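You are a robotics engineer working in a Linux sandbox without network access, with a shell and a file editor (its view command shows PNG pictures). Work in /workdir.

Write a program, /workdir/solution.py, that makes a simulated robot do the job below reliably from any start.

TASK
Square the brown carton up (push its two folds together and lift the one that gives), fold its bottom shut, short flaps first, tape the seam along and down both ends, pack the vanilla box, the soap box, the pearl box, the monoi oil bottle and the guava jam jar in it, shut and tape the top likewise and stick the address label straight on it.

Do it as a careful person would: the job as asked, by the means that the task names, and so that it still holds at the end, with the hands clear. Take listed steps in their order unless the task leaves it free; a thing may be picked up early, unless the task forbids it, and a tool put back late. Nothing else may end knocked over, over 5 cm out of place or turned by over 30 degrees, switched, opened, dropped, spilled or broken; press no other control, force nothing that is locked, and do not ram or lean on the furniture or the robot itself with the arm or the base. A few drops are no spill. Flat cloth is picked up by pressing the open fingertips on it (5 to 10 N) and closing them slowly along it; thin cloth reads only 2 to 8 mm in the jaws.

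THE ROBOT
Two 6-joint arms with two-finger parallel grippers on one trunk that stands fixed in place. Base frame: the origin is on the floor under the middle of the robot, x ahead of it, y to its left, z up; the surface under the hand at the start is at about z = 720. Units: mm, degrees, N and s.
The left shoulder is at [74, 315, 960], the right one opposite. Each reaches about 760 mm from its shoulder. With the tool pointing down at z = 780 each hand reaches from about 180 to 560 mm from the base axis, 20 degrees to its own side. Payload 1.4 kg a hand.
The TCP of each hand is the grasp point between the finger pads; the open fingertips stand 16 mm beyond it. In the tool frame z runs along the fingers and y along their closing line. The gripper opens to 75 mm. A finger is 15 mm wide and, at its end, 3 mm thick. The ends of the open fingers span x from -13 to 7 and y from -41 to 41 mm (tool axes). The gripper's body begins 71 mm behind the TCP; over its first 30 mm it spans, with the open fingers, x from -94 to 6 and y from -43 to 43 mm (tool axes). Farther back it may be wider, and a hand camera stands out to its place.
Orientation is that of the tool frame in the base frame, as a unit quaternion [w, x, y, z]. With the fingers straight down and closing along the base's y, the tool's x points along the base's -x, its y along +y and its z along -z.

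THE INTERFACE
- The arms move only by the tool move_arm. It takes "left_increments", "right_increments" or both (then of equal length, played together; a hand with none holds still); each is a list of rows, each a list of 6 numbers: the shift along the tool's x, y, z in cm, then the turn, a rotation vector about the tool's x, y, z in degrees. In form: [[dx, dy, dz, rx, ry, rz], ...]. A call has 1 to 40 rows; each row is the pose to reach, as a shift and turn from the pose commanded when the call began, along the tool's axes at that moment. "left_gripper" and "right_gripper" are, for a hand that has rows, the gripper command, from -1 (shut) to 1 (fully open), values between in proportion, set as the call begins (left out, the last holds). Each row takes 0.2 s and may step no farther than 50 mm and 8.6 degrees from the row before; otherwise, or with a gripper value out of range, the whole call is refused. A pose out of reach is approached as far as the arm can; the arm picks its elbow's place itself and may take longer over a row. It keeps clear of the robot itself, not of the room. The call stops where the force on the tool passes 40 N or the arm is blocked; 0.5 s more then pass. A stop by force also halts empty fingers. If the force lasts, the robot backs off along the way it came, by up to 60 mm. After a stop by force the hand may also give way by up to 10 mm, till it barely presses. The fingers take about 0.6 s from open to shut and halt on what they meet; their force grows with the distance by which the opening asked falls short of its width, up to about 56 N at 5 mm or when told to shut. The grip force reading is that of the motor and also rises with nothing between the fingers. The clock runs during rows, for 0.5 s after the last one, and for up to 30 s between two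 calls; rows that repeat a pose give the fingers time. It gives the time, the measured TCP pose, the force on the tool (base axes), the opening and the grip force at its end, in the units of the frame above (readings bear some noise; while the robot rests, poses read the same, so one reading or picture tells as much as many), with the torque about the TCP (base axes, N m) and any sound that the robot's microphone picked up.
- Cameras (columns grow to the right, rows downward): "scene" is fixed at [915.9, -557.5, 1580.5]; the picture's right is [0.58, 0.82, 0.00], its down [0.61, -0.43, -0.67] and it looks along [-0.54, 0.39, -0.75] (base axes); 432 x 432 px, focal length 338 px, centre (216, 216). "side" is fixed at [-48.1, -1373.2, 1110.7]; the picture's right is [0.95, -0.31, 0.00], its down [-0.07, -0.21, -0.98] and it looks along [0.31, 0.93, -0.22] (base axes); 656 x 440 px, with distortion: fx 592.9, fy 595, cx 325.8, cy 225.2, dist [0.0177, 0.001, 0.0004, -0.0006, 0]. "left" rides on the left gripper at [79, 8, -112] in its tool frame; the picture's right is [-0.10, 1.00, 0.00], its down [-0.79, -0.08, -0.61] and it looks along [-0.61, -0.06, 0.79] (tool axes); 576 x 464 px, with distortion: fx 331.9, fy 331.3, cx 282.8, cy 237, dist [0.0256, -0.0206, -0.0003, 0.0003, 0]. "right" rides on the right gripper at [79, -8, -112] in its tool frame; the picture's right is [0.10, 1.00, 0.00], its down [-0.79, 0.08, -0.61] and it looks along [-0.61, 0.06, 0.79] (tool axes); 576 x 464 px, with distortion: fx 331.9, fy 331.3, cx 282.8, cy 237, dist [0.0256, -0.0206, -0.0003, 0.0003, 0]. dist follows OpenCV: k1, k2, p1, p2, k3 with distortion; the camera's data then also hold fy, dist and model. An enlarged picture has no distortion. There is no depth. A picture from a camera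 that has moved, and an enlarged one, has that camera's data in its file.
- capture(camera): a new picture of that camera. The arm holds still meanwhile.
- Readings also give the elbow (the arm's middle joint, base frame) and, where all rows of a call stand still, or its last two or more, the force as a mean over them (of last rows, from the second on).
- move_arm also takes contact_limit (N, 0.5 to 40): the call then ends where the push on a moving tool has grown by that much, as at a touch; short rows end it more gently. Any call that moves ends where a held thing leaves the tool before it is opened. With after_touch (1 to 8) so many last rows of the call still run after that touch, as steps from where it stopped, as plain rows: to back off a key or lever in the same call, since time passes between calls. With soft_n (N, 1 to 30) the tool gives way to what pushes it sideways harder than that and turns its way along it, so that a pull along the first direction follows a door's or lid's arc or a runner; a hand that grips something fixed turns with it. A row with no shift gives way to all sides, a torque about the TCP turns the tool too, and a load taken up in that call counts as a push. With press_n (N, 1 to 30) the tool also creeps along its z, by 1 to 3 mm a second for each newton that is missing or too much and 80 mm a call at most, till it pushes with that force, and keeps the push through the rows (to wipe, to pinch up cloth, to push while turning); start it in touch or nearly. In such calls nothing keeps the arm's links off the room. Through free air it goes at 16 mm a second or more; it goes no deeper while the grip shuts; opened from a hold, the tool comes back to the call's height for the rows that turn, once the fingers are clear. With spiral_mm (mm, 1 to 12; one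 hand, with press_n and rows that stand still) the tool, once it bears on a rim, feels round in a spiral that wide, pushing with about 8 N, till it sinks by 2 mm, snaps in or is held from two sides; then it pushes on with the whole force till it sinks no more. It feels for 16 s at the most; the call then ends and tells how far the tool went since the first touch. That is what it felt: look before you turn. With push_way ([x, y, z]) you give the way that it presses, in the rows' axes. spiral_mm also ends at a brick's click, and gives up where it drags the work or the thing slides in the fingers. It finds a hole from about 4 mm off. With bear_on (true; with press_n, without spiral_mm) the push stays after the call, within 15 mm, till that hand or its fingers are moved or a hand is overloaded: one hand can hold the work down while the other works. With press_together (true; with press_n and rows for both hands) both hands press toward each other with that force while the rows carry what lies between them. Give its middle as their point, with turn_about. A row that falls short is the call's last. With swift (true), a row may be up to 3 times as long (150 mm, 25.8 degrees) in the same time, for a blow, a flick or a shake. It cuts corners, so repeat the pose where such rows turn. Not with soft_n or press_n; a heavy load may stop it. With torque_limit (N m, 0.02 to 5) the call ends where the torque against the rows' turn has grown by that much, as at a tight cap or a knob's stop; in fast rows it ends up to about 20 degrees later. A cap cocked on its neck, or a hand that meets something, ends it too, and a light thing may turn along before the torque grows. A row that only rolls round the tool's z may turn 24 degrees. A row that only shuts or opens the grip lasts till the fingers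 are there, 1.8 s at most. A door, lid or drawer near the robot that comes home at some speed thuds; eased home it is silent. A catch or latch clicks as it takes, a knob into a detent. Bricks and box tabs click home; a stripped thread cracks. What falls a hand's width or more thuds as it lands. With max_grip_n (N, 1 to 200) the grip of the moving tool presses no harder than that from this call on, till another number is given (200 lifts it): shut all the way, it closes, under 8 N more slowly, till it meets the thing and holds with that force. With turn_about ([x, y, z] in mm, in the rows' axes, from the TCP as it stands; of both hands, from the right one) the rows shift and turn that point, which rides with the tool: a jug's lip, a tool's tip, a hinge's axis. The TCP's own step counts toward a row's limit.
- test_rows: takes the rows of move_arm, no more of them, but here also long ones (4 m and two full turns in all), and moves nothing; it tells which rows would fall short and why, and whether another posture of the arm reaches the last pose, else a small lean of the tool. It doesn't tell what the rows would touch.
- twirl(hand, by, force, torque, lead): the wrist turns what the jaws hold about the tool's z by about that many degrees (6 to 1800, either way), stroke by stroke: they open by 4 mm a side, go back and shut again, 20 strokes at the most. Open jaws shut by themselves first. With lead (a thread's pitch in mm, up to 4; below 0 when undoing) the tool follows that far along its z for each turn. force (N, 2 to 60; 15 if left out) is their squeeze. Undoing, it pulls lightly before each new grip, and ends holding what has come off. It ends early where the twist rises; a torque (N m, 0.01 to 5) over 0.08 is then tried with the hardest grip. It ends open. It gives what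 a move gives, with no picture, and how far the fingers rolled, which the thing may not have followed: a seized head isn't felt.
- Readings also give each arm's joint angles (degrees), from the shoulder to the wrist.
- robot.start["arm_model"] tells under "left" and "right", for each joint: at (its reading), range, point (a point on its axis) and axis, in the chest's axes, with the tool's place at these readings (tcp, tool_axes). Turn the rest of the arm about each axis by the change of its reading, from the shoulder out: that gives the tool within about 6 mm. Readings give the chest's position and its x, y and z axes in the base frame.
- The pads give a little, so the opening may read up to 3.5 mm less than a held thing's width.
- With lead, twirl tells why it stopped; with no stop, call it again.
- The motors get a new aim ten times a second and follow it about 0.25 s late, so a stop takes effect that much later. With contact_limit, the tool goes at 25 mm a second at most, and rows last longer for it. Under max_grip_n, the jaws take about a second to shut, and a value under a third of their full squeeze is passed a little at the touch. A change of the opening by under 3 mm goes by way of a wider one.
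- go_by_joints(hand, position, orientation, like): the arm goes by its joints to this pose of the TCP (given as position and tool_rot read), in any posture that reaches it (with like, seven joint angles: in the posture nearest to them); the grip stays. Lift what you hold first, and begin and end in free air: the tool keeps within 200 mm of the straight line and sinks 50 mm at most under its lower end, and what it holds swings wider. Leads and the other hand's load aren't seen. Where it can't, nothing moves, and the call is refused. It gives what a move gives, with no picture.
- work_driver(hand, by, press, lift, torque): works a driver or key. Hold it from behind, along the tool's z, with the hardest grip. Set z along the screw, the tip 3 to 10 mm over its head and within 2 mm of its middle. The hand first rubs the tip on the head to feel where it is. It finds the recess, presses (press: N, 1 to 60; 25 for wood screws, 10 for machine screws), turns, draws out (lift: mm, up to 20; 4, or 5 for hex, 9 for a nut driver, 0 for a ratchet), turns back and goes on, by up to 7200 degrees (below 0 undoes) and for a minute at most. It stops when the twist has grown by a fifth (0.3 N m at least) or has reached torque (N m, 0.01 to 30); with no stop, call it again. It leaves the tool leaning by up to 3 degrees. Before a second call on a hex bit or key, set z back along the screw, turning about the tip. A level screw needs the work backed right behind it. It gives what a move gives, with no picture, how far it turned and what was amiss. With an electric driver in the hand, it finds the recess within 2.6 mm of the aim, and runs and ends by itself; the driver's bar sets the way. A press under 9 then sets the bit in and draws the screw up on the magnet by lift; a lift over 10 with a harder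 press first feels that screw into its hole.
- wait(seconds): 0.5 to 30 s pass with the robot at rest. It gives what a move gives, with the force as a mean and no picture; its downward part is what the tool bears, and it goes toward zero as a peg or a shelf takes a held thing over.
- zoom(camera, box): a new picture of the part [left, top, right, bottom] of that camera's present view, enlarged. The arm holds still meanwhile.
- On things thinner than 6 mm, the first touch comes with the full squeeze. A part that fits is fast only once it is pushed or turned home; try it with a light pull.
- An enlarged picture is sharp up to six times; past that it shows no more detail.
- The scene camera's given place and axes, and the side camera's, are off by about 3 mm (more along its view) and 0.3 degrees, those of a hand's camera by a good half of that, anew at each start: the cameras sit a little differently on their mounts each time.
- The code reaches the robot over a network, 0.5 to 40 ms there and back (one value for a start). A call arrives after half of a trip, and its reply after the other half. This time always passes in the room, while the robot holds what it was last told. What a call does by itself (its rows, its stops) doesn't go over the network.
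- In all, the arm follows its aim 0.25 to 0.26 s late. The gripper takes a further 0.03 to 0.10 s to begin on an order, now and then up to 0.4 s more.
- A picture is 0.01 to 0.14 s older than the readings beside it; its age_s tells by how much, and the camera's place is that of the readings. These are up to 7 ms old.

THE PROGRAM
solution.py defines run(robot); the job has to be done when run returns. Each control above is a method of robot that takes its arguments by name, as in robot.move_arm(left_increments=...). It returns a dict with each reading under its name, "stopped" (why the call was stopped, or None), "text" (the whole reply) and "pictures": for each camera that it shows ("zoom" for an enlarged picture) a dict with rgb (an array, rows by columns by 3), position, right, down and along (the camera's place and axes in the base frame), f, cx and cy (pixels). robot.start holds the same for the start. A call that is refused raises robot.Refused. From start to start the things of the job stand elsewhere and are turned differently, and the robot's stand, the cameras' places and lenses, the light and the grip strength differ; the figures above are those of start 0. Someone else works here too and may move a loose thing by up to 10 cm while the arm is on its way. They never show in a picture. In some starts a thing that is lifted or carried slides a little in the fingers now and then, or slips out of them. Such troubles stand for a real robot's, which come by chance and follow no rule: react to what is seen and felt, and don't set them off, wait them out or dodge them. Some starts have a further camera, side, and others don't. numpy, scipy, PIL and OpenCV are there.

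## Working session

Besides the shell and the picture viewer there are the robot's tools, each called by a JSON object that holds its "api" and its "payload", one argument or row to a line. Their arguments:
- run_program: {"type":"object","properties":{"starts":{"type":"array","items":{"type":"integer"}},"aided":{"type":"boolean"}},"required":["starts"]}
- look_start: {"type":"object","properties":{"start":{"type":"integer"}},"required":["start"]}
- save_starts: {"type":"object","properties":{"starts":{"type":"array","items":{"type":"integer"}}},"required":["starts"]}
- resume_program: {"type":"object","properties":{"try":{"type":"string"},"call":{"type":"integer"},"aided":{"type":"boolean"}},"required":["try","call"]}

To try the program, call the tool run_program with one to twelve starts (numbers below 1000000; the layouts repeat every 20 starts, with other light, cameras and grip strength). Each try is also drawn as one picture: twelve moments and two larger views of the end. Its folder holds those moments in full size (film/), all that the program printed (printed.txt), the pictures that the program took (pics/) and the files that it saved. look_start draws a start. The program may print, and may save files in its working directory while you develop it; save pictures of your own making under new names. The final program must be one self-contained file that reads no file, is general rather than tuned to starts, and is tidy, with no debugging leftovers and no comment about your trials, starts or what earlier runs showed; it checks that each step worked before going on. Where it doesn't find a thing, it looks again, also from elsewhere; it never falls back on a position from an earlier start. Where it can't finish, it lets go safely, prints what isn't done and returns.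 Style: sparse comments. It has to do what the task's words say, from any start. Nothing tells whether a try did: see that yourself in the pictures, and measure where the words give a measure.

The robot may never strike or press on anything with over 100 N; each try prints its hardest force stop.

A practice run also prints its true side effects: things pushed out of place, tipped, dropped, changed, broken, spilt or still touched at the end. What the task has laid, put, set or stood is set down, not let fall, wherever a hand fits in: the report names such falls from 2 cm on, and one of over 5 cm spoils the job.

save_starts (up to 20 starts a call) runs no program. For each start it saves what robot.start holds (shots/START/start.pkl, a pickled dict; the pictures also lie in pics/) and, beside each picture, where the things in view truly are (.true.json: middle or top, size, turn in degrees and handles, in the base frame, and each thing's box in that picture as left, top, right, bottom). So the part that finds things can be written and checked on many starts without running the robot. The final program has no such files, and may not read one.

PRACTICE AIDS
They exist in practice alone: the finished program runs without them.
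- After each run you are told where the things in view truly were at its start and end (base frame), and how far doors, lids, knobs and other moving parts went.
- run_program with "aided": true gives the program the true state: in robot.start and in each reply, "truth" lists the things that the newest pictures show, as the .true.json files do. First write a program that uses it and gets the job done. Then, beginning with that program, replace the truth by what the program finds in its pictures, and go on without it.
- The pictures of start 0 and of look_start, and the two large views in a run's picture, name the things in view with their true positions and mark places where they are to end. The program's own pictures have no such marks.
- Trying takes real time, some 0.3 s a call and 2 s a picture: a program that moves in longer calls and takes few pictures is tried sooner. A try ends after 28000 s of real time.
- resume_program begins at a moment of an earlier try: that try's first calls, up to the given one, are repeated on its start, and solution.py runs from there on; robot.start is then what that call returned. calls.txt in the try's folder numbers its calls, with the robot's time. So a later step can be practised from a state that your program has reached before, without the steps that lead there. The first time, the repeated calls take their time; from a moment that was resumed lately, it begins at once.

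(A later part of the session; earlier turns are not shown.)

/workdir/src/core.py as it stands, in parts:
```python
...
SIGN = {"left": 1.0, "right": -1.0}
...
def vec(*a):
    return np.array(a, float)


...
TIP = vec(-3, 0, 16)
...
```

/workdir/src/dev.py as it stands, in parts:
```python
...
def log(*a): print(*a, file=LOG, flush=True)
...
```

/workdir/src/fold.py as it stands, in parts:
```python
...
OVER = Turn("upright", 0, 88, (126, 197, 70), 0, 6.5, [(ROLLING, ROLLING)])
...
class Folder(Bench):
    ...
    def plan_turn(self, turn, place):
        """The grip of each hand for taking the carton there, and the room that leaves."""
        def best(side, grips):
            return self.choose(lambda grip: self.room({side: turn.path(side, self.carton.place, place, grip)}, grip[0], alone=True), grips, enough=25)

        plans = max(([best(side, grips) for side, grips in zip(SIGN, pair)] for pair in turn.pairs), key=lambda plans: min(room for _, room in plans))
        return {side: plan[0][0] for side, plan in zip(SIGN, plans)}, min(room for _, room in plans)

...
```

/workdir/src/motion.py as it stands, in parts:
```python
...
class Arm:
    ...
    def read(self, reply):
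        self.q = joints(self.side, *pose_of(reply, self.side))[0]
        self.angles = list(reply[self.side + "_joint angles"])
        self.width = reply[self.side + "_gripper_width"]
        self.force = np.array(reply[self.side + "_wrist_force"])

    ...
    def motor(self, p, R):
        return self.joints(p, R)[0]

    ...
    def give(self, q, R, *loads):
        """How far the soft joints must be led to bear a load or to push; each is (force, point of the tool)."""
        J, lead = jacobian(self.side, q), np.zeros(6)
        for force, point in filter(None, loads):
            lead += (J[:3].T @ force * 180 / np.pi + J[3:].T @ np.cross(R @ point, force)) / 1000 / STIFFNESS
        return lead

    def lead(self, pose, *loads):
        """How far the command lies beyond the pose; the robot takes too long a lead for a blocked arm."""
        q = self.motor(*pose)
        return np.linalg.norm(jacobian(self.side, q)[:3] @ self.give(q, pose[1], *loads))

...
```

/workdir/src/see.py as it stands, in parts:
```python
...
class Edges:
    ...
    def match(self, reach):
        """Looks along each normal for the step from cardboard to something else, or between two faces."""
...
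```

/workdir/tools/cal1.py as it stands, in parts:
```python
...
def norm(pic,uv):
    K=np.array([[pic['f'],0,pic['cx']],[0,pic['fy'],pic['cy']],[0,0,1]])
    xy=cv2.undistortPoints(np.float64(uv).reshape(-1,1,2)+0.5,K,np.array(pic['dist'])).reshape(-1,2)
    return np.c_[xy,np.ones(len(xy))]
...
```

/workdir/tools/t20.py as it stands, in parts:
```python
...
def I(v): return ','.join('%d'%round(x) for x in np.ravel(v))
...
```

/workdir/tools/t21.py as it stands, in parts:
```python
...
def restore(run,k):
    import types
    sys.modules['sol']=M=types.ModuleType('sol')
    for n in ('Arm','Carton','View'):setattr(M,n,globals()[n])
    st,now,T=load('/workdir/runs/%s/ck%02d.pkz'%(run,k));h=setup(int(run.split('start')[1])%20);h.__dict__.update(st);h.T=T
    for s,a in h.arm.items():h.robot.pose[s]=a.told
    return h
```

```bash
cd /workdir; grep -h "was blocked" runs/0[56]*/log.txt | cut -c1-120 | sort | uniq | wc -l; grep -B3 "was blocked" runs/06*/log.txt | cut -c1-200 | tail -70
```

```text
18
runs/063_start24/log.txt-m307 t551 turn_carton/settle l e1,-3,4 F-1,2,-2 
runs/063_start24/log.txt-m308 t552 turn_carton/follow l e4,1,5 F-1,2,1 r e2,-4,-1 F1,-3,0 brow=401,-36,861,-172,90 ftf=1
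runs/063_start24/log.txt-m309 t553 turn_carton/follow l e3,-2,7 F-4,11,2 r e-1,-1,-1 F1,-11,0 
runs/063_start24/log.txt:  ! 555.6 ['stopped in row 5 (left hand): the arm was blocked (hand on something outside); the commanded pose is now the measured one']
runs/063_start24/log.txt-m310 t555 turn_carton/follow l e0,0,0 F0,2,-1 r e0,0,0 F-1,0,-1 brow=390,-37,861,-169,90
runs/063_start24/log.txt:  ! 558.1 ['stopped in row 7 (left hand): the arm was blocked (hand on something outside); the commanded pose is now the measured one']
--
runs/063_start24/log.txt-m317 t569 turn_carton/follow l e-2,-20,83 F-4,13,11 r e5,18,141 F-6,-13,30 L131 brow=341,-2,861,-165,90 ftf=9
runs/063_start24/log.txt-  ! 571.5 ['stopped in row 6 (right hand): the force on the tool passed its limit at 41 N (the readings are from after the stop); the commanded pose is now the measured one']
runs/063_start24/log.txt-m318 t571 turn_carton/follow l e0,0,0 F0,1,1 r e0,0,0 F0,-3,2 brow=336,0,861,-166,90 ftf=2
runs/063_start24/log.txt:  ! 575.3 ['stopped in row 14 (right hand): the arm was blocked (hand on something outside); the commanded pose is now the measured one']
--
runs/064_start24/log.txt-m242 t453 turn_carton/settle l e0,0,0 F1,-1,-1 r e-2,1,-1 F-2,2,1  
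runs/064_start24/log.txt-m243 t454 turn_carton/follow l e3,2,4 F-2,4,1 r e1,-3,0 F2,-3,-1  brow=430,-52,861,-177,90
runs/064_start24/log.txt-m244 t455 turn_carton/follow l e2,0,5 F-2,8,1 r e0,-1,0 F0,-7,-1  
runs/064_start24/log.txt:  ! 457.6 ['stopped in row 5 (left hand): the arm was blocked (hand on something outside); the commanded pose is now the measured one']
--
runs/064_start24/log.txt-m288 t520 stow/settle r e1,-2,3 F-2,-1,-2 w35  vani=472,-139,960,-174,1
runs/064_start24/log.txt-  ! 524.2 ['stopped in row 13 (right hand): the force on the tool passed its limit at 42 N (the readings are from after the stop); the commanded pose is now the measured on']
runs/064_start24/log.txt-m289 t524 pack/stow r e0,0,0 F0,0,5 w35  brow=504,-39,861,-177,90 vani=555,-130,933,-177,1
runs/064_start24/log.txt:  ! 529.5 ['stopped in row 24 (right hand): the arm was blocked (hand on something outside); the commanded pose is now the measured one']
--
runs/064_start31/log.txt-m428 t741 lower/settle l e1,-1,8 F-1,0,9 w38  
runs/064_start31/log.txt-m429 t742 lower/settle l e2,0,8 F-3,2,11 w38  
runs/064_start31/log.txt-m430 t743 stow/lower l e2,-1,27 F-4,3,20 w38  
runs/064_start31/log.txt:  ! 744.5 ['the left forearm leant on something, up to 20 N', 'stopped in row 1 (left hand): the arm was blocked (forearm on something outside); the commanded pose is now the 
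--
runs/064_start31/log.txt-m707 t1280 fetch_gun/pick r e36,2,46 F-4,1,15  blue=536,-368,749,7,0
runs/064_start31/log.txt-m708 t1281 pick/settle r e34,3,41 F-8,1,29 L118  
runs/064_start31/log.txt-m709 t1282 pick/settle r e30,4,38 F-8,0,33 L144  
runs/064_start31/log.txt:  ! 1282.7 ['stopped in row 1 (right hand): the arm was blocked (hand on something outside); the commanded pose is now the measured one']
```

```bash
cd /workdir; cat tools/t21.py; grep -A12 "== 6 turn_over" runs/06[1234]*/log.txt | grep -v SAW | grep "follow\|choose" | cut -c6-170 | awk -F'/' '{print}' | grep "start\(4\|24\|29\|21\)/" | cut -c1-150
```

```text
import sys;sys.argv=sys.argv[:1];__name__='x';exec(open('tools/t20.py').read())
g=setup(0)
def show(side,path):
    for p in path:
        q,sp=g.arm[side].joints(*p);print(side[0],I(p[0]),'q',I(q),'spare %.0f'%sp,'m %.0f'%g.arm[side].margin(*p))
def part(i,nh=0):
    for n,k in(('upper',6),('fore',7),('wrist',4),('motor',2),('palm',len(PALM)-1),('cam',1),('finger',2*len(FINGER))):
        if i<k:return n+str(i)
        i-=k
    return 'held'
def why(s,paths,width=0,skip=("carton","table"),alone=False,also=(),held=NOTHING):
    out=[]
    for side,path in paths.items():
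        P=stack(path);m=s.arm[side].margin(*P);k=m.argmin();q,sp=s.arm[side].joints(*path[k]);out.append((2.5*m[k],'reach %s#%d q%s sp%d'%(side[0],k,I(q),sp)))
        B=s.arm[side].balls(P,each(width,side),held if side==list(paths)[-1] else NOTHING)
        named=[(n,b) for n,bs in s.blocks.items() if n not in skip for b in bs]+[('also%d'%i,b) for i,b in enumerate(also)]
        for n,b in named:
            d=block_gap(B[:,6:,None,:],[b]);k,i=np.unravel_index(d.argmin(),d.shape);out.append((d.min(),'%s %s#%d %s'%(n,side[0],k,part(i+6))))
        d=B[:,6:19+len(PALM),2]-B[:,6:19+len(PALM),3]-TABLE;out.append((d.min(),'table'))
    return ' | '.join('%d %s'%o for o in sorted(out)[:3])
def restore(run,k):
    import types
    sys.modules['sol']=M=types.ModuleType('sol')
    for n in ('Arm','Carton','View'):setattr(M,n,globals()[n])
    st,now,T=load('/workdir/runs/%s/ck%02d.pkz'%(run,k));h=setup(int(run.split('start')[1])%20);h.__dict__.update(st);h.T=T
    for s,a in h.arm.items():h.robot.pose[s]=a.told
    return h
063_start24/log.txt-  choose approach/plan ['439', '-40', '0'] 14
063_start24/log.txt-m305 t549 turn_carton/follow l e2,0,0 F-1,1,2 r e-2,0,1 F0,-2,1 
063_start24/log.txt-m308 t552 turn_carton/follow l e4,1,5 F-1,2,1 r e2,-4,-1 F1,-3,0 brow=401,-36,861,-172,90 ftf=1
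063_start24/log.txt-m309 t553 turn_carton/follow l e3,-2,7 F-4,11,2 r e-1,-1,-1 F1,-11,0 
063_start24/log.txt-m310 t555 turn_carton/follow l e0,0,0 F0,2,-1 r e0,0,0 F-1,0,-1 brow=390,-37,861,-169,90
063_start29/log.txt-  choose approach/plan ['390', '40', '-10'] 13
063_start29/log.txt-m244 t465 turn_carton/follow l e3,1,0 F-1,1,1 r e0,-1,-2 F1,-2,3 
063_start29/log.txt-m247 t468 turn_carton/follow l e-2,2,0 F-1,2,2 r e3,-3,3 F0,-2,3 
063_start29/log.txt-m248 t469 turn_carton/follow l e-2,0,1 F-3,11,2 r e1,0,3 F0,-12,0 
063_start29/log.txt-m249 t471 turn_carton/follow l e-7,0,-4 F-2,8,-3 r e5,2,8 F1,-8,-2 brow=395,27,906,-172,87
063_start29/log.txt-m250 t473 turn_carton/follow l e-17,-2,-12 F-2,8,-3 r e9,2,18 F1,-10,0 brow=398,43,917,-177,82
063_start29/log.txt-m251 t475 turn_carton/follow l e-2,-4,7 F-3,10,-1 r e0,0,1 F-3,-11,-2 brow=428,53,932,-169,99
064_start21/log.txt-  choose approach/plan ['394', '-80', '0'] 12
064_start21/log.txt-m239 t441 turn_carton/follow l e-1,2,1 F-1,2,2 r e-1,-1,-3 F1,-2,2  
064_start21/log.txt-m242 t444 turn_carton/follow l e1,2,0 F-1,3,1 r e3,-5,0 F1,0,0  
064_start21/log.txt-m243 t445 turn_carton/follow l e1,0,2 F0,8,0 r e3,-4,1 F4,-9,0  
064_start21/log.txt-m244 t447 turn_carton/follow l e-6,1,-9 F-1,5,-4 r e4,-1,8 F1,-6,-1  brow=390,-7,901,-170,84
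064_start21/log.txt-m245 t449 <genexpr>/follow l e-8,0,-9 F-1,8,-3 r e6,-1,8 F-2,-5,0  brow=396,-4,923,-174,86
064_start21/log.txt-m246 t451 <genexpr>/follow l e-3,1,-1 F-2,6,-1 r e2,0,5 F-3,-5,-1  brow=408,-2,929,-175,91
064_start24/log.txt-  choose approach/plan ['440', '-40', '0'] 14
064_start24/log.txt-m240 t451 turn_carton/follow l e2,1,1 F-1,0,2 r e0,-1,0 F0,-1,2  
064_start24/log.txt-m243 t454 turn_carton/follow l e3,2,4 F-2,4,1 r e1,-3,0 F2,-3,-1  brow=430,-52,861,-177,90
064_start24/log.txt-m244 t455 turn_carton/follow l e2,0,5 F-2,8,1 r e0,-1,0 F0,-7,-1  
064_start24/log.txt-m245 t457 turn_carton/follow l e0,0,0 F0,0,1 r e0,0,0 F0,0,0  brow=417,-51,861,-174,90
064_start29/log.txt-  choose approach/plan ['390', '40', '-10'] 13
064_start29/log.txt-m261 t506 turn_carton/follow l e2,2,0 F-2,2,1 r e-2,-3,-1 F0,0,2  
064_start29/log.txt-m264 t509 turn_carton/follow l e0,4,0 F-1,1,2 r e1,-2,0 F0,-2,2  
064_start29/log.txt-m265 t510 turn_carton/follow l e0,2,0 F-3,9,1 r e0,-1,1 F0,-7,1  ftf=1
064_start29/log.txt-m266 t512 turn_carton/follow l e-2,3,-5 F0,7,-4 r e3,2,2 F1,-6,-4  brow=409,13,906,-172,88
064_start29/log.txt-m267 t513 <genexpr>/follow l e-8,0,-11 F-1,7,-3 r e6,1,6 F2,-8,-1  brow=410,32,920,-175,85
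064_start29/log.txt-m268 t515 <genexpr>/follow l e-2,-1,-1 F-3,7,0 r e4,0,0 F-3,-6,-1  brow=426,49,927,-176,92
```

```bash
cd /workdir; cat > /tmp/a.py <<'E'
exec(open('tools/t21.py').read())
for run,pl in (('064_start24',(440,-40,0)),('064_start21',(394,-80,0)),('064_start29',(390,40,-10))):
    h=restore(run,6);print(run,h.carton.place)
    grips,room=h.plan_turn(OVER,vec(*pl));print(grips,room)
    for side in SIGN:
        path=OVER.path(side,h.carton.place,vec(*pl),grips[side]);a=h.arm[side]
        for p in path[2:5]:
            q=a.motor(*p);push=(-SIGN[side]*6.5*Y,TIP)
            print(side,I(p[0]),'q',I(q),'give',a.give(q,p[1],push),'lead %.0f'%a.lead(p,push))
E
python3 /tmp/a.py
```

```text
064_start24 [ 429.2 -141.4    4.2]
{'left': (0, 55, (55, 0), (-79, 71)), 'right': (0, 55, (55, 0), (-55, 95))} 19.411988329973966
left 416,-39,849 q 47,29,140,-66,82,-49 give [ 1.6 -0.3 -1.1 -2.3 -4.8  0.4] lead 35
left 416,-39,899 q 47,17,138,-53,82,-49 give [ 1.6 -0.1 -1.  -2.3 -4.8  0.4] lead 34
left 418,-23,921 q 40,10,132,-33,72,-21 give [ 1.6 -0.  -0.8 -2.8 -4.2  0.7] lead 32
right 430,-244,849 q -13,19,138,-10,23,-77 give [ 1.7  0.1  0.4  1.3 -4.6  0.4] lead 26
right 430,-244,899 q -13,10,134,3,23,-77 give [ 1.7  0.1  0.3  1.3 -4.6  0.4] lead 25
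right 430,-227,921 q -9,11,122,18,28,-47 give [ 1.7  0.   0.2  1.1 -4.5  0.7] lead 25
064_start21 [407.6 -95.6   5.1]
{'left': (0, 55, (65, 10), (-79, 71)), 'right': (0, 55, (55, 0), (-67, 83))} 17.294041847491144
left 392,6,848 q 43,34,149,-78,80,-59 give [ 1.6 -0.4 -1.1 -2.2 -5.1  0.3] lead 34
left 392,6,898 q 43,19,149,-64,80,-59 give [ 1.6 -0.2 -1.  -2.2 -5.2  0.3] lead 33
left 391,9,920 q 38,8,143,-40,72,-29 give [ 1.6 -0.1 -0.9 -2.8 -4.5  0.6] lead 32
right 410,-198,849 q -3,19,146,-28,29,-77 give [ 1.7  0.   0.1  0.3 -4.8  0.2] lead 25
right 410,-198,899 q -3,7,143,-13,29,-77 give [ 1.7  0.   0.1  0.3 -4.8  0.2] lead 25
right 406,-196,921 q -3,6,130,10,31,-52 give [ 1.7  0.   0.1  0.3 -4.7  0.5] lead 24
064_start29 [416.9 -74.7   6.1]
{'left': (0, 55, (55, 0), (-55, 95)), 'right': (0, 55, (65, 10), (-79, 71))} 18.176286858585016
left 399,27,849 q 35,23,149,-63,70,-32 give [ 1.6 -0.3 -0.9 -2.5 -4.6  0.6] lead 32
left 399,27,899 q 35,10,147,-48,70,-32 give [ 1.6 -0.1 -0.8 -2.5 -4.6  0.6] lead 31
left 399,46,921 q 26,5,138,-27,57,-7 give [ 1.6 -0.1 -0.6 -2.3 -3.9  0.8] lead 26
right 421,-178,848 q 0,28,154,-64,31,-82 give [ 1.7 -0.  -0.  -0.  -4.7  0.1] lead 25
right 421,-178,898 q 0,12,154,-47,31,-82 give [ 1.7 -0.  -0.  -0.  -4.7  0.1] lead 25
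right 412,-158,920 q 5,1,146,-25,37,-51 give [ 1.7 -0.  -0.1 -0.4 -4.7  0.5] lead 24
```

```bash
cd /workdir; sed -n 560,660p runs/064_start21/log.txt | cut -c1-190
```

```text
  choose fetch_gun/plan_slant ['28'] 4
m546 t951 arrive/travel r e13,7,-8 F0,0,1  guid=730,-480,722,-6,0
  find tape gun [ 367.5 -420.4   12.1] 0.55 v[113]
m548 t952 fetch_gun/pick r e10,9,-6 F-1,0,1  
m549 t953 pick/settle r e-1,3,-3 F0,1,0  
m550 t954 pick/settle r e-1,-1,2 F0,0,-2  
m551 t955 fetch_gun/pick r e1,-3,1 F0,0,1  
m552 t956 pick/settle r e1,1,-1 F0,0,1  
m553 t956 pick/settle r e-1,0,0 F3,-2,-2  
  grip right 21.9
m555 t959 fetch_gun/pick r e-3,0,2 F0,1,-5 w21  blue=365,-417,790,12,1
m556 t960 fetch_gun/pick r e-7,3,3 F-1,0,-6 w21  blue=360,-414,850,12,1
m558 t970 arrive/travel r e10,3,-4 F-5,0,-5 w21 T[161,5,70 b0] R[159,-1,69] 
m559 t976 arrive/travel l e1,2,3 F0,3,0 T[161,4,71 b0] R[159,1,69] 
  SAW v115 69/68/68 upright [407.1 -51.3  12.2] w88 90,90,87,90 90,90,90,90 off 1 
  GUN v116 q0.30 T[162,4,71 b0] R[160,13,70]
  choose plan_straddle/plan_beside ['15', '45'] 2
m563 t981 tape/roll r e13,6,0 F-5,0,-6 w21 T[170,-6,24 b3] R[168,3,25] 
m564 t982 tape/settle r e2,-1,-12 F7,1,-3 w21 T[151,-12,11 b3] R[150,-2,11] 
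m565 t983 tape/settle r e1,0,0 F-4,1,-6 w21 T[158,-11,26 b3] R[155,-1,24] 
m566 t984 tape/shut_long l e-2,0,2 F-2,5,-1 T[158,-11,27 b3] R[155,-1,25] 
m567 t985 shut_long/settle l e3,-2,1 F0,2,0 T[158,-11,27 b3] R[155,-1,25] 
m568 t986 shut_long/settle l e-1,6,-6 F1,-3,0 T[158,-11,27 b3] R[155,-1,26] 
m569 t987 tape/shut_long l e-1,3,-1 F1,-1,0 T[158,-11,27 b3] R[155,-1,26] 
m570 t988 tape/shut_long l e-1,2,1 F1,-1,1 T[158,-11,27 b3] R[155,-1,26] 
m571 t989 tape/shut_long l e-2,4,0 F1,0,1 T[158,-11,28 b3] R[155,-2,27] 
m572 t991 tape/shut_long l e-8,8,-4 F-2,1,16 T[158,-11,28 b3] R[156,-2,27] 
m573 t993 tape/roll l e-8,8,-4 F-2,2,14 r e0,-1,3 F5,0,-5 w21 T[141,-10,-39 b3] R[140,0,-39] 
  ! 994.8 ['heard: rip']
m574 t994 tape/roll l e-8,9,-4 F-4,4,15 r e-3,0,5 F6,1,-4 w21 T[141,-10,-35 b3] R[133,1,-37] 
  ! 996.2 ['heard: rip']
m575 t996 tape/roll l e-8,9,-4 F-6,4,14 r e-3,-1,1 F11,1,-4 w21 T[141,-9,-13 b2] R[134,1,-15] 
m576 t998 tape/roll l e-9,8,-4 F-3,3,14 r e-4,-2,-2 F3,-1,-4 w21 T[114,-12,20 b3] R[111,-3,18] 
m577 t999 tape/roll l e-9,8,-4 F-2,3,14 r e-4,-2,0 F2,1,-3 w21 T[111,-13,13 b3] R[109,-3,12] 
m578 t1000 tape/roll l e-9,8,-4 F-3,2,14 r e-5,-3,-4 F2,0,5 w21 T[110,-12,12 b3] R[106,-4,8] 
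  ! 1001.9 ["left hand out of reach, approached as far as the arm can: row 3 (row 3: the arm would meet the robot's body; short by 3.0 mm and 0.0 degrees)", 'heard: rip']
m579 t1001 tape/roll l e11,8,-6 F2,-1,12 r e18,7,-7 F0,1,4 w21 T[77,-5,12 b2] R[71,0,7] 
m580 t1003 seal/tape l e18,9,-2 F0,-3,1 T[77,-6,12 b2] R[71,0,7] 
m582 t1010 home/travel l e2,0,0 F0,0,0 T[75,-6,12 b2] R[70,0,7] 
  ! 1014.0 ['heard: rip, rip, rip']
m583 t1014 tape/roll r e21,14,-11 F3,0,5 w21 T[-19,1,13 b2] R[-26,7,7] 
  choose plan_pin/plan_beside ['-90', '46'] 10
m584 t1017 tape/travel l e3,-1,3 F0,0,0 T[-19,1,13 b2] R[-26,8,7] 
m585 t1019 seal/tape l e-1,0,2 F0,0,1 T[-18,0,13 b2] R[-26,8,7] 
  ! 1021.1 ['heard: rip']
m586 t1021 tape/roll l e-3,3,-6 F0,0,14 L83 r e25,17,-15 F2,0,3 w21 T[-43,0,13 b3] R[-49,7,7] 
  ! 1022.5 ['heard: rip']
m587 t1022 tape/roll l e-3,3,-6 F-1,0,14 L83 r e24,20,-17 F1,0,3 w21 T[-58,3,14 b5] R[-66,10,7] 
m588 t1023 tape/roll l e-3,3,-6 F-1,1,14 L83 r e28,21,-18 F2,-2,4 w21 T[-70,5,15 b10] R[-77,12,8] 
m589 t1027 tape/roll l e-3,2,-6 F-1,-1,14 L84 r e28,28,-9 F-2,0,0 w21  blue=230,-60,959,15,82
m590 t1028 tape/roll l e-21,-6,-7 F0,1,14 L87 r e42,25,-17 F-2,0,-4 w21  blue=246,-66,953,11,77
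  ! 1030.0 ['heard: rip']
m591 t1030 tape/roll l e-21,-6,-7 F1,0,14 L87 r e58,31,-4 F-1,2,2 w21  blue=251,-64,931,12,77
  ! 1032.4 ['heard: rip']
m592 t1032 tape/roll l e-22,-6,-7 F2,1,14 L87 r e58,26,10 F-2,-1,-1 w21 T[1,9,17 b12] R[-4,16,10] 
  ! 1035.8 ['heard: snap']
m593 t1035 tape/roll l e-13,-3,-6 F-1,-1,13 L81 r e14,19,-30 F1,-1,-6 w21 T[-132,7,16 b10] R[-139,13,13] 
m594 t1037 seal l e-1,-3,0 F-1,0,-2 T[-131,7,17 b10] R[-139,14,13] 
m595 t1043 arrive/travel r e19,18,-19 F0,0,-2 w21  blue=391,-405,832,7,3
m596 t1044 seal/put r e25,17,-16 F0,1,-2 w21  blue=397,-406,756,8,4
m597 t1045 lower/settle r e14,-5,6 F1,-1,-6 w21  blue=387,-426,780,9,7
m598 t1045 lower/settle r e15,-8,5 F-2,2,-3 w21  blue=387,-431,778,8,6
m599 t1047 put/lower r e8,-5,2 F-2,0,6 w21  blue=380,-428,752,8,4
m601 t1051 seal/put r e13,-2,12 F3,-1,-1  blue=379,-428,749,8,0
m602 t1053 home/travel r e12,26,-21 F-1,1,-2  
m603 t1056 home/travel l e-1,-1,-2 F1,1,0  
  SAW v117 91 upright [407.  -50.4  12.9] w89 90,90,90,90 90,90,90,90 off 1 
m605 t1059 arrive/travel r e36,19,-20 F1,2,2  
  choose fetch_gun/plan_slant ['28'] 4
m608 t1061 arrive/travel r e26,19,-16 F2,0,2  
  find tape gun [ 381.1 -431.4    8.9] 0.49 v[120]
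  ! 1063.7 ['stopped in row 5 (right hand): the force on the tool passed its limit at 40 N (the readings are from after the stop); the commanded pose is now the measured one']
m610 t1063 fetch_gun/pick r e0,0,0 F1,-1,1  
m611 t1065 fetch_gun/pick r e41,-15,33 F-2,3,14  blue=412,-460,749,16,0
m612 t1066 pick/settle r e37,-12,27 F-3,6,30 L110  
  ! 1067.4 ['stopped in row 1 (right hand): the force on the tool passed its limit at 41 N (the readings are from after the stop); the commanded pose is now the measured one']
m613 t1067 pick/settle r e0,0,0 F1,-1,1  blue=418,-461,749,16,0
  grip right 0.0
m616 t1072 fetch_gun/pick r e-9,6,-7 F0,1,-1  blue=409,-443,749,2,0
  choose fetch_gun/plan_slant ['28'] 4
m617 t1073 arrive/travel r e-9,6,-7 F0,0,-2  
  find tape gun [ 407.1 -447.9    1.6] 0.64 v[121]
  choose fetch_gun/plan_slant ['28'] 4
m619 t1074 arrive/travel r e-11,3,-8 F-2,0,-1  
  find tape gun [ 408.8 -444.5    2.8] 0.55 v[122]
m621 t1075 fetch_gun/pick r e-13,5,-7 F0,1,1  
m622 t1076 pick/settle r e-2,1,-3 F0,1,-1  
m623 t1077 pick/settle r e1,1,0 F0,0,-1  
m624 t1078 fetch_gun/pick r e-2,2,2 F0,0,2  
m625 t1079 pick/settle r e-1,-2,0 F-1,0,0  
m626 t1079 pick/settle r e2,-1,0 F-1,0,1  
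  grip right 22.1
m628 t1082 fetch_gun/pick r e2,-2,-2 F-1,1,-6 w21  blue=408,-443,786,3,1
m629 t1083 fetch_gun/pick r e4,-2,0 F0,0,-6 w21  blue=410,-443,848,3,1
m630 t1091 arrive/travel r e17,-4,-10 F-6,0,-6 w21 T[150,3,59 b-2] R[149,-3,60] 
m631 t1096 arrive/travel l e2,0,-1 F0,3,0 T[151,2,60 b-2] R[149,-3,60] 
  SAW v124 68/68/67 upright [407.1 -51.4  12.3] w89 89,90,88,90 90,90,90,90 off 1 
  GUN v125 q0.26 T[151,2,60 b-2] R[155,6,47]
  choose plan_straddle/plan_beside ['15', '45'] 2
m635 t1100 tape/roll r e15,-5,-8 F-4,0,-5 w21 T[150,-9,27 b0] R[154,-3,14] 
m636 t1101 tape/settle r e5,-5,-10 F5,0,-4 w21 T[150,-12,26 b1] R[153,-6,13] 
```

```bash
cd /workdir; grep -n "travel r\|  ! \|== " runs/064_start21/log.txt | grep -v "heard: " | cut -c1-150 | awk 'NR>25' | head -70
```

```text
122:== 4 to_taping
127:m138 t261 arrive/travel r e-2,-2,1 F3,2,2  
136:== ck05 call 149 t275 cpu 3 02:18:06
137:== 5 seal
140:m150 t280 arrive/travel r e1,-1,0 F2,0,1  
164:m176 t329 arrive/travel r e-2,-1,-1 F4,-2,0  ftf=1
174:m186 t348 arrive/travel r e-5,2,0 F4,0,-1 w22 T[142,1,71 b0] R[138,2,71] 
220:m221 t414 arrive/travel r e-1,-1,-1 F-1,0,-3 w22  blue=373,-421,845,11,5
226:m228 t424 home/travel r e1,2,1 F0,1,-2  
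229:m231 t430 arrive/travel r e2,-1,1 F2,0,1  
230:== ck06 call 233 t430 cpu 10 02:21:48
231:== 6 turn_over
233:m234 t436 arrive/travel r e1,-1,0 F-2,1,0  
253:== ck07 call 256 t463 cpu 3 02:22:43
254:== 7 pack_all
258:m257 t470 arrive/travel r e1,1,1 F-3,3,1  
270:m268 t485 arrive/travel r e2,0,0 F1,1,1 w35  vani=441,-79,956,1,1
283:m280 t506 arrive/travel r e0,0,0 F-2,-3,-2  
296:m294 t525 home/travel r e3,-1,0 F-2,2,-2  
396:== ck08 call 392 t664 cpu 13 02:27:59
397:== 8 to_short
412:== ck09 call 406 t678 cpu 1 02:28:24
413:== 9 fold_short
417:m408 t684 arrive/travel r e4,2,4 F0,0,1  
434:== ck10 call 430 t729 cpu 6 02:29:57
435:== 10 to_taping
439:m431 t762 home/travel r e1,-2,0 F0,0,-2  
464:== ck11 call 459 t793 cpu 36 02:31:58
465:== 11 seal
469:m461 t799 arrive/travel r e-2,-2,-1 F-1,0,0  
492:m486 t845 arrive/travel r e3,-2,2 F2,-2,0  
502:m497 t866 arrive/travel r e0,1,3 F3,0,-2 w21 T[150,7,74 b0] R[145,2,75] 
550:m533 t932 arrive/travel r e8,8,-10 F2,-1,-3 w21  blue=380,-412,838,9,5
556:m540 t941 home/travel r e5,13,-10 F0,0,-2  
559:m543 t948 arrive/travel r e18,8,-9 F4,1,0  
561:m546 t951 arrive/travel r e13,7,-8 F0,0,1  guid=730,-480,722,-6,0
572:m558 t970 arrive/travel r e10,3,-4 F-5,0,-5 w21 T[161,5,70 b0] R[159,-1,69] 
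618:m595 t1043 arrive/travel r e19,18,-19 F0,0,-2 w21  blue=391,-405,832,7,3
624:m602 t1053 home/travel r e12,26,-21 F-1,1,-2  
627:m605 t1059 arrive/travel r e36,19,-20 F1,2,2  
629:m608 t1061 arrive/travel r e26,19,-16 F2,0,2  
631:  ! 1063.7 ['stopped in row 5 (right hand): the force on the tool passed its limit at 40 N (the readings are from after the stop); the commanded p
635:  ! 1067.4 ['stopped in row 1 (right hand): the force on the tool passed its limit at 41 N (the readings are from after the stop); the commanded p
640:m617 t1073 arrive/travel r e-9,6,-7 F0,0,-2  
643:m619 t1074 arrive/travel r e-11,3,-8 F-2,0,-1  
654:m630 t1091 arrive/travel r e17,-4,-10 F-6,0,-6 w21 T[150,3,59 b-2] R[149,-3,60] 
708:m674 t1178 arrive/travel r e-4,-1,-3 F-1,1,-3 w21  blue=388,-447,847,2,1
714:m681 t1187 home/travel r e-1,4,0 F0,0,-1  
717:m684 t1193 arrive/travel r e-2,0,-1 F1,0,2  
718:== ck12 call 686 t1193 cpu 27 02:42:55
719:== 12 to_label
721:== ck13 call 686 t1193 cpu 0 02:42:55
722:== 13 label
730:m693 t1210 home/travel r e1,1,0 F-1,2,-2  
736:m699 t1221 lay_label/travel r e-2,4,-2 F-1,-1,0  
743:m707 t1239 home/travel r e2,4,-1 F2,-1,0  
748:m712 t1249 press_label/travel r e-3,1,0 F-4,-3,-1  
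768:m732 t1273 home/travel r e1,2,-1 F-1,0,0  
769:== ck14 call 732 t1273 cpu 4 02:45:15
```

```bash
cd /workdir; python3 - <<'E'
import re,glob,numpy as np
for f in sorted(glob.glob('runs/06[1-4]*/log.txt')):
    out={'l':[], 'r':[]}
    for l in open(f):
        m=re.match(r'm\d+ t\d+ \S*travel (\w) e(\S+)',l)
        if m: out[m.group(1)].append(np.linalg.norm(eval(m.group(2))))
    print(f[5:-8],*['%s med %.0f p90 %.0f max %.0f |'%(s,np.median(v),np.percentile(v,90),max(v)) for s,v in out.items()])
E
```

```text
061_start0 l med 2 p90 3 max 5 | r med 2 p90 3 max 4 |
061_start1 l med 2 p90 3 max 4 | r med 2 p90 4 max 17 |
061_start11 l med 3 p90 5 max 6 | r med 3 p90 7 max 46 |
061_start13 l med 2 p90 4 max 4 | r med 2 p90 5 max 6 |
061_start15 l med 1 p90 3 max 5 | r med 2 p90 4 max 17 |
061_start3 l med 2 p90 3 max 7 | r med 2 p90 4 max 4 |
061_start4 l med 3 p90 6 max 7 | r med 3 p90 5 max 7 |
061_start5 l med 2 p90 3 max 4 | r med 2 p90 3 max 3 |
061_start7 l med 3 p90 6 max 6 | r med 3 p90 5 max 5 |
061_start9 l med 2 p90 3 max 6 | r med 3 p90 5 max 5 |
062_start20 l med 2 p90 5 max 6 | r med 2 p90 4 max 11 |
062_start21 l med 3 p90 4 max 6 | r med 3 p90 5 max 20 |
062_start23 l med 2 p90 4 max 6 | r med 3 p90 4 max 4 |
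062_start24 l med 2 p90 4 max 6 | r med 1 p90 3 max 5 |
062_start25 l med 2 p90 4 max 6 | r med 2 p90 3 max 4 |
062_start27 l med 2 p90 4 max 6 | r med 2 p90 4 max 5 |
062_start29 l med 3 p90 7 max 9 | r med 3 p90 5 max 8 |
062_start31 l med 3 p90 4 max 5 | r med 3 p90 5 max 17 |
063_start22 l med 2 p90 4 max 9 | r med 2 p90 4 max 12 |
063_start24 l med 2 p90 4 max 6 | r med 2 p90 14 max 28 |
063_start25 l med 2 p90 4 max 6 | r med 2 p90 3 max 4 |
063_start29 l med 3 p90 6 max 8 | r med 3 p90 5 max 9 |
064_start21 l med 2 p90 5 max 8 | r med 3 p90 19 max 45 |
064_start23 l med 2 p90 3 max 5 | r med 2 p90 5 max 25 |
064_start24 l med 2 p90 5 max 12 | r med 2 p90 16 max 18 |
064_start27 l med 2 p90 4 max 7 | r med 2 p90 3 max 6 |
064_start29 l med 2 p90 5 max 8 | r med 3 p90 5 max 7 |
064_start31 l med 2 p90 5 max 11 | r med 4 p90 28 max 47 |
```

```bash
cd /workdir; sed -n 500,558p runs/064_start21/log.txt | cut -c1-230; grep -h "out of reach" runs/0[56]*/log.txt | sed 's/^ *! [0-9.]* //; s/row [0-9]*/row/g; s/[0-9.]* mm and [0-9.]* deg/../' | cut -c1-150 | sort | uniq -c | sort -rn | head
```

```text
m494 t854 fetch_gun/pick r e-1,2,-1 F1,0,-7 w21  blue=358,-418,848,11,1
m495 t856 arrive/travel l e-1,0,2 F-2,4,-1  
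m497 t866 arrive/travel r e0,1,3 F3,0,-2 w21 T[150,7,74 b0] R[145,2,75] 
  SAW v108 75/75 upright [408.  -50.7  13.8] w88 55,86,53,89 90,90,90,90 off 3 
  GUN v109 q0.30 T[151,7,74 b0] R[146,15,75]
  choose plan_straddle/plan_beside ['15', '45'] 3
m501 t870 tape/roll r e0,-1,2 F-4,-2,-5 w21 T[156,-10,26 b5] R[152,-1,26] 
m502 t871 tape/settle r e1,0,-5 F-3,-1,-6 w21 T[157,-10,19 b5] R[153,0,19] 
m503 t872 tape/settle r e0,0,-1 F-5,-1,-6 w21 T[153,-10,23 b5] R[149,0,22] 
m504 t873 tape/shut_long l e-3,0,3 F-2,5,-1 T[153,-10,23 b5] R[150,0,23] 
m505 t874 shut_long/settle l e2,0,-1 F0,-2,0 T[153,-10,23 b5] R[150,-1,23] 
m506 t875 shut_long/settle l e-3,4,-8 F1,-3,0 T[154,-10,24 b5] R[150,-1,23] 
m507 t876 tape/shut_long l e-1,1,-4 F0,0,1 T[154,-10,24 b5] R[150,-1,23] btf=57
m508 t877 tape/shut_long l e-4,4,-4 F-1,1,5 T[153,-10,24 b5] R[150,0,24] btf=64 ftf=67
m509 t878 tape/shut_long l e-5,5,-8 F0,0,8 T[154,-10,24 b5] R[150,0,24] btf=82 ftf=83
m510 t880 tape/shut_long l e-6,4,-4 F-1,0,16 T[155,-9,25 b5] R[150,0,24] btf=90 ftf=90
m511 t882 tape/roll l e-6,4,-4 F-1,0,16 r e1,2,-4 F5,0,-3 w21 T[144,-7,-46 b5] R[138,2,-46] 
  ! 883.6 ['heard: rip']
m512 t883 tape/roll l e-4,5,-4 F-3,-1,16 r e-5,3,-1 F9,2,-2 w21 T[143,-7,-41 b5] R[129,4,-43] 
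  ! 885.1 ['heard: rip']
m513 t885 tape/roll l e-4,5,-4 F-4,-1,16 r e-3,1,-4 F8,2,-4 w21 T[143,-9,-12 b5] R[130,2,-14] 
m514 t887 tape/roll l e-5,5,-4 F-1,-1,16 r e-4,-1,-3 F2,1,-5 w21 T[109,-8,17 b4] R[105,1,15] 
m515 t888 tape/roll l e-5,5,-4 F0,0,15 r e-6,0,3 F0,-1,-3 w21 T[111,-7,15 b4] R[110,2,14] 
  ! 889.9 ['heard: rip']
m516 t889 tape/roll l e-5,5,-4 F-2,-1,15 r e-6,0,-1 F0,-1,6 w21 T[113,-6,13 b4] R[108,2,9] 
  ! 891.2 ["left hand out of reach, approached as far as the arm can: row 4 (row 4: the arm would meet the robot's body; short by 8.0 mm and 0.0 degrees)", 'heard: rip']
m517 t891 tape/roll l e27,13,-5 F7,0,10 r e11,7,-6 F0,1,4 w21 T[67,-4,12 b4] R[60,3,7] 
m518 t893 seal/tape l e19,7,-3 F1,-3,0 T[65,-3,12 b4] R[59,4,7] 
m520 t898 home/travel l e1,-2,-1 F2,1,0 T[64,-4,12 b4] R[57,3,7] 
  ! 902.5 ['heard: rip, rip, rip']
m521 t902 tape/roll r e13,8,-7 F2,1,4 w21 T[-37,-6,13 b4] R[-43,3,7] 
  choose plan_pin/plan_beside ['-90', '46'] 10
m522 t906 tape/travel l e3,-1,3 F-2,2,0 T[-36,-6,13 b4] R[-44,3,7] 
m523 t907 seal/tape l e0,0,2 F-1,1,0 T[-36,-6,13 b4] R[-44,3,7] 
  ! 909.8 ['heard: rip']
m524 t909 tape/roll l e-6,2,-6 F0,0,14 L83 r e16,11,-9 F2,0,3 w21 T[-64,-8,13 b5] R[-71,2,7] 
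  ! 911.1 ['heard: rip']
m525 t911 tape/roll l e-6,2,-6 F0,0,13 L83 r e16,10,-9 F2,0,3 w21 T[-82,-9,14 b6] R[-91,0,8] 
  ! 912.5 ['heard: rip']
m526 t912 tape/roll l e-6,2,-6 F-1,1,14 L83 r e18,10,-9 F2,-1,3 w21 T[-96,-11,16 b12] R[-104,1,8] 
m527 t915 tape/roll l e-6,2,-6 F0,0,14 L83 r e14,16,5 F-2,1,-2 w21 T[-96,10,16 b9] R[-102,19,8] 
m528 t916 tape/roll l e-23,-6,-6 F1,0,13 L87 r e30,14,-2 F-3,0,-4 w21 T[-74,-10,18 b13] R[-78,0,12] 
  ! 918.6 ['heard: rip']
m529 t918 tape/roll l e-23,-7,-7 F1,0,14 L86 r e42,16,11 F-1,0,1 w21  blue=234,-82,940,11,77
  ! 921.0 ['heard: rip']
m530 t921 tape/roll l e-23,-6,-7 F2,0,14 L86 r e49,19,20 F-1,0,0 w21 T[-19,-2,16 b13] R[-25,9,9] 
  ! 924.5 ['heard: rip']
m531 t924 tape/roll l e-14,-3,-6 F-1,-1,13 L82 r e9,10,-12 F0,-1,-5 w21 T[-146,-5,33 b11] R[-152,8,29] 
m532 t925 seal l e-4,-1,-1 F-2,1,-1 T[-145,-5,32 b11] R[-152,8,29] 
  ! 932.0 ['heard: snap']
m533 t932 arrive/travel r e8,8,-10 F2,-1,-3 w21  blue=380,-412,838,9,5
m534 t933 seal/put r e8,6,-9 F-1,0,-3 w21  blue=380,-413,760,10,5
m535 t934 lower/settle r e-2,3,-2 F0,0,-5 w21  blue=371,-415,767,11,4
m536 t934 lower/settle r e5,-3,3 F1,0,-5 w21  blue=377,-421,773,12,5
m537 t936 put/lower r e-4,2,5 F-4,1,10 w21  blue=367,-417,751,11,3
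m539 t940 seal/put r e-1,6,4 F1,0,0  blue=366,-417,749,12,0
m540 t941 home/travel r e5,13,-10 F0,0,-2  
m541 t945 home/travel l e0,2,-1 F0,0,-1  
  SAW v110 97 upright [406.9 -50.3  12.8] w89 90,90,90,90 90,90,90,90 off 3 
     11 ["left hand out of reach, approached as far as the arm can: row (row: the arm would meet the robot's body; short by ..rees)"]
     10 ["left hand out of reach, approached as far as the arm can: row (row: the arm would meet the robot's body; short by ..rees)", 'heard: rip']
      3 ["right hand out of reach, approached as far as the arm can: row (row: the arm can't take that pose from this posture; short by ..rees)"]
      2 ['right hand out of reach, approached as far as the arm can: row (row: the arm is stretched; short by ..rees)']
      2 ['right hand out of reach, approached as far as the arm can: row (row: joint 6 at its end (1 is at the shoulder); short by ..rees)']
      1 ['right hand out of reach, approached as far as the arm can: row (row: joint 4 at its end (1 is at the shoulder); short by ..rees)']
      1 ['right hand out of reach, approached as far as the arm can: row (row: joint 3 at its end (1 is at the shoulder); short by ..rees)', 'heard: rip']
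      1 ["right hand out of reach, approached as far as the arm can: row (row: the arm would meet the robot's body; short by ..rees)"]
```

```bash
cd /workdir; for f in runs/064*/log.txt; do echo $f; grep -B3 "GUN v" $f | grep -v "SAW\|^--" | awk '/GUN/{print prev, "->", $0} {prev=$(NF-2)" "$(NF-1)" "$NF}' | cut -c1-150; done; cat tools/t40.py | head -40
```

```text
runs/064_start21/log.txt
T[142,1,71 b0] R[138,2,71] ->   GUN v53 q0.28 T[144,1,71 b0] R[138,12,72]
T[150,7,74 b0] R[145,2,75] ->   GUN v109 q0.30 T[151,7,74 b0] R[146,15,75]
T[161,4,71 b0] R[159,1,69] ->   GUN v116 q0.30 T[162,4,71 b0] R[160,13,70]
T[151,2,60 b-2] R[149,-3,60] ->   GUN v125 q0.26 T[151,2,60 b-2] R[155,6,47]
runs/064_start23/log.txt
runs/064_start24/log.txt
T[149,10,68 b0] R[145,3,68] ->   GUN v53 q0.26 T[148,10,68 b0] R[144,19,70]
runs/064_start27/log.txt
T[143,2,69 b-7] R[143,1,66] ->   GUN v56 q0.30 T[143,2,69 b-7] R[143,5,68]
runs/064_start29/log.txt
T[143,2,76 b0] R[141,-1,69] ->   GUN v53 q0.20 T[143,2,76 b0] R[142,15,72]
T[144,-5,76 b0] R[145,0,74] ->   GUN v57 q0.21 T[143,-5,75 b0] R[143,7,80]
T[148,-7,75 b0] R[147,0,73] ->   GUN v125 q0.23 T[145,-7,75 b0] R[143,2,80]
runs/064_start31/log.txt
T[143,6,68 b-1] R[141,4,68] ->   GUN v50 q0.23 T[143,6,68 b-1] R[142,15,70]
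T[139,3,78 b0] R[143,2,72] ->   GUN v125 q0.26 T[142,4,78 b0] R[142,12,80]
T[139,-3,77 b0] R[142,0,75] ->   GUN v132 q0.22 T[141,-4,77 b0] R[142,7,79]
T[165,-3,69 b-1] R[160,-1,74] ->   GUN v139 q0.28 T[166,-3,70 b-1] R[162,8,71]
T[137,-9,53 b2] R[142,-5,51] ->   GUN v147 q0.25 T[136,-9,53 b2] R[142,-1,53]
T[142,-3,64 b0] R[139,1,71] ->   GUN v154 q0.22 T[141,-3,64 b0] R[142,9,65]
T[164,-2,66 b-2] R[158,-2,70] ->   GUN v161 q0.29 T[163,-2,66 b-2] R[160,5,68]
exec(open('tools/common.py').read())
from scipy.optimize import least_squares
HP=vec(-94,-15,0)
def gun_true(t,R0):
    c,h=vec(*t['centre']),vec(*t['handles'][0])
    def f(r):
        R=from_rotvec(r)@R0
        return np.r_[R@HP-(h-c),np.degrees(np.arccos(R[2,2]))-t['tilt'],wrap(heading(R[:,0])-t['yaw'])*np.hypot(*R[:2,0])]
    s=least_squares(f,np.zeros(3));R=from_rotvec(s.x)@R0
    return c-R@vec(0,0,29),R,abs(s.fun).max()
def carton_true(T,c):
    t=T['brown carton'];p=vec(*t['centre']);yaw=t['yaw'];yaw=c.yaw+wrap(yaw-c.yaw,180)
    b=rz(yaw)@Y;s=np.sign((p-c.centre)@b)
    return c.moved(np.r_[(p-s*87*b)[:2],yaw])
def gunviews(runs):
    for r in runs:
        V=views(r,sorted(int(f[-7:-4]) for f in glob.glob('/workdir/runs/%s/v*.pkz'%r)))
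        for k,v in enumerate(V):
            if 'see_gun' in v.who and v.name=='right': yield r,V[k-2],V[k-1],v,V[k+1],V[k+2],V[k+3]
if __name__=='__main__':
  for r,a,b,v,l,s,e in gunviews(['063_start22','063_start24','063_start25','063_start29']):
    pose,hold,w,aim=v.arms['right'];p,R=pose[0]+pose[1]@hold[0],pose[1]@hold[1]
    pt,Rt,res=gun_true(s.T['blue tape gun'],R);c=ascarton(v.guess);ct=carton_true(s.T,c)
    print(r,v.id,'roller err',(pt+Rt@ROLLER-p-R@ROLLER)@rz(c.yaw),'grip err',(pt+Rt@GUN_GRASP-p-R@GUN_GRASP)@rz(c.yaw),'rot(gun)',rotvec(R.T@Rt),'res %.1f'%res,'carton err',(ct.centre-c.centre)@rz(c.yaw),'%.1f'%(ct.yaw-c.yaw),'w %.1f'%w)
```

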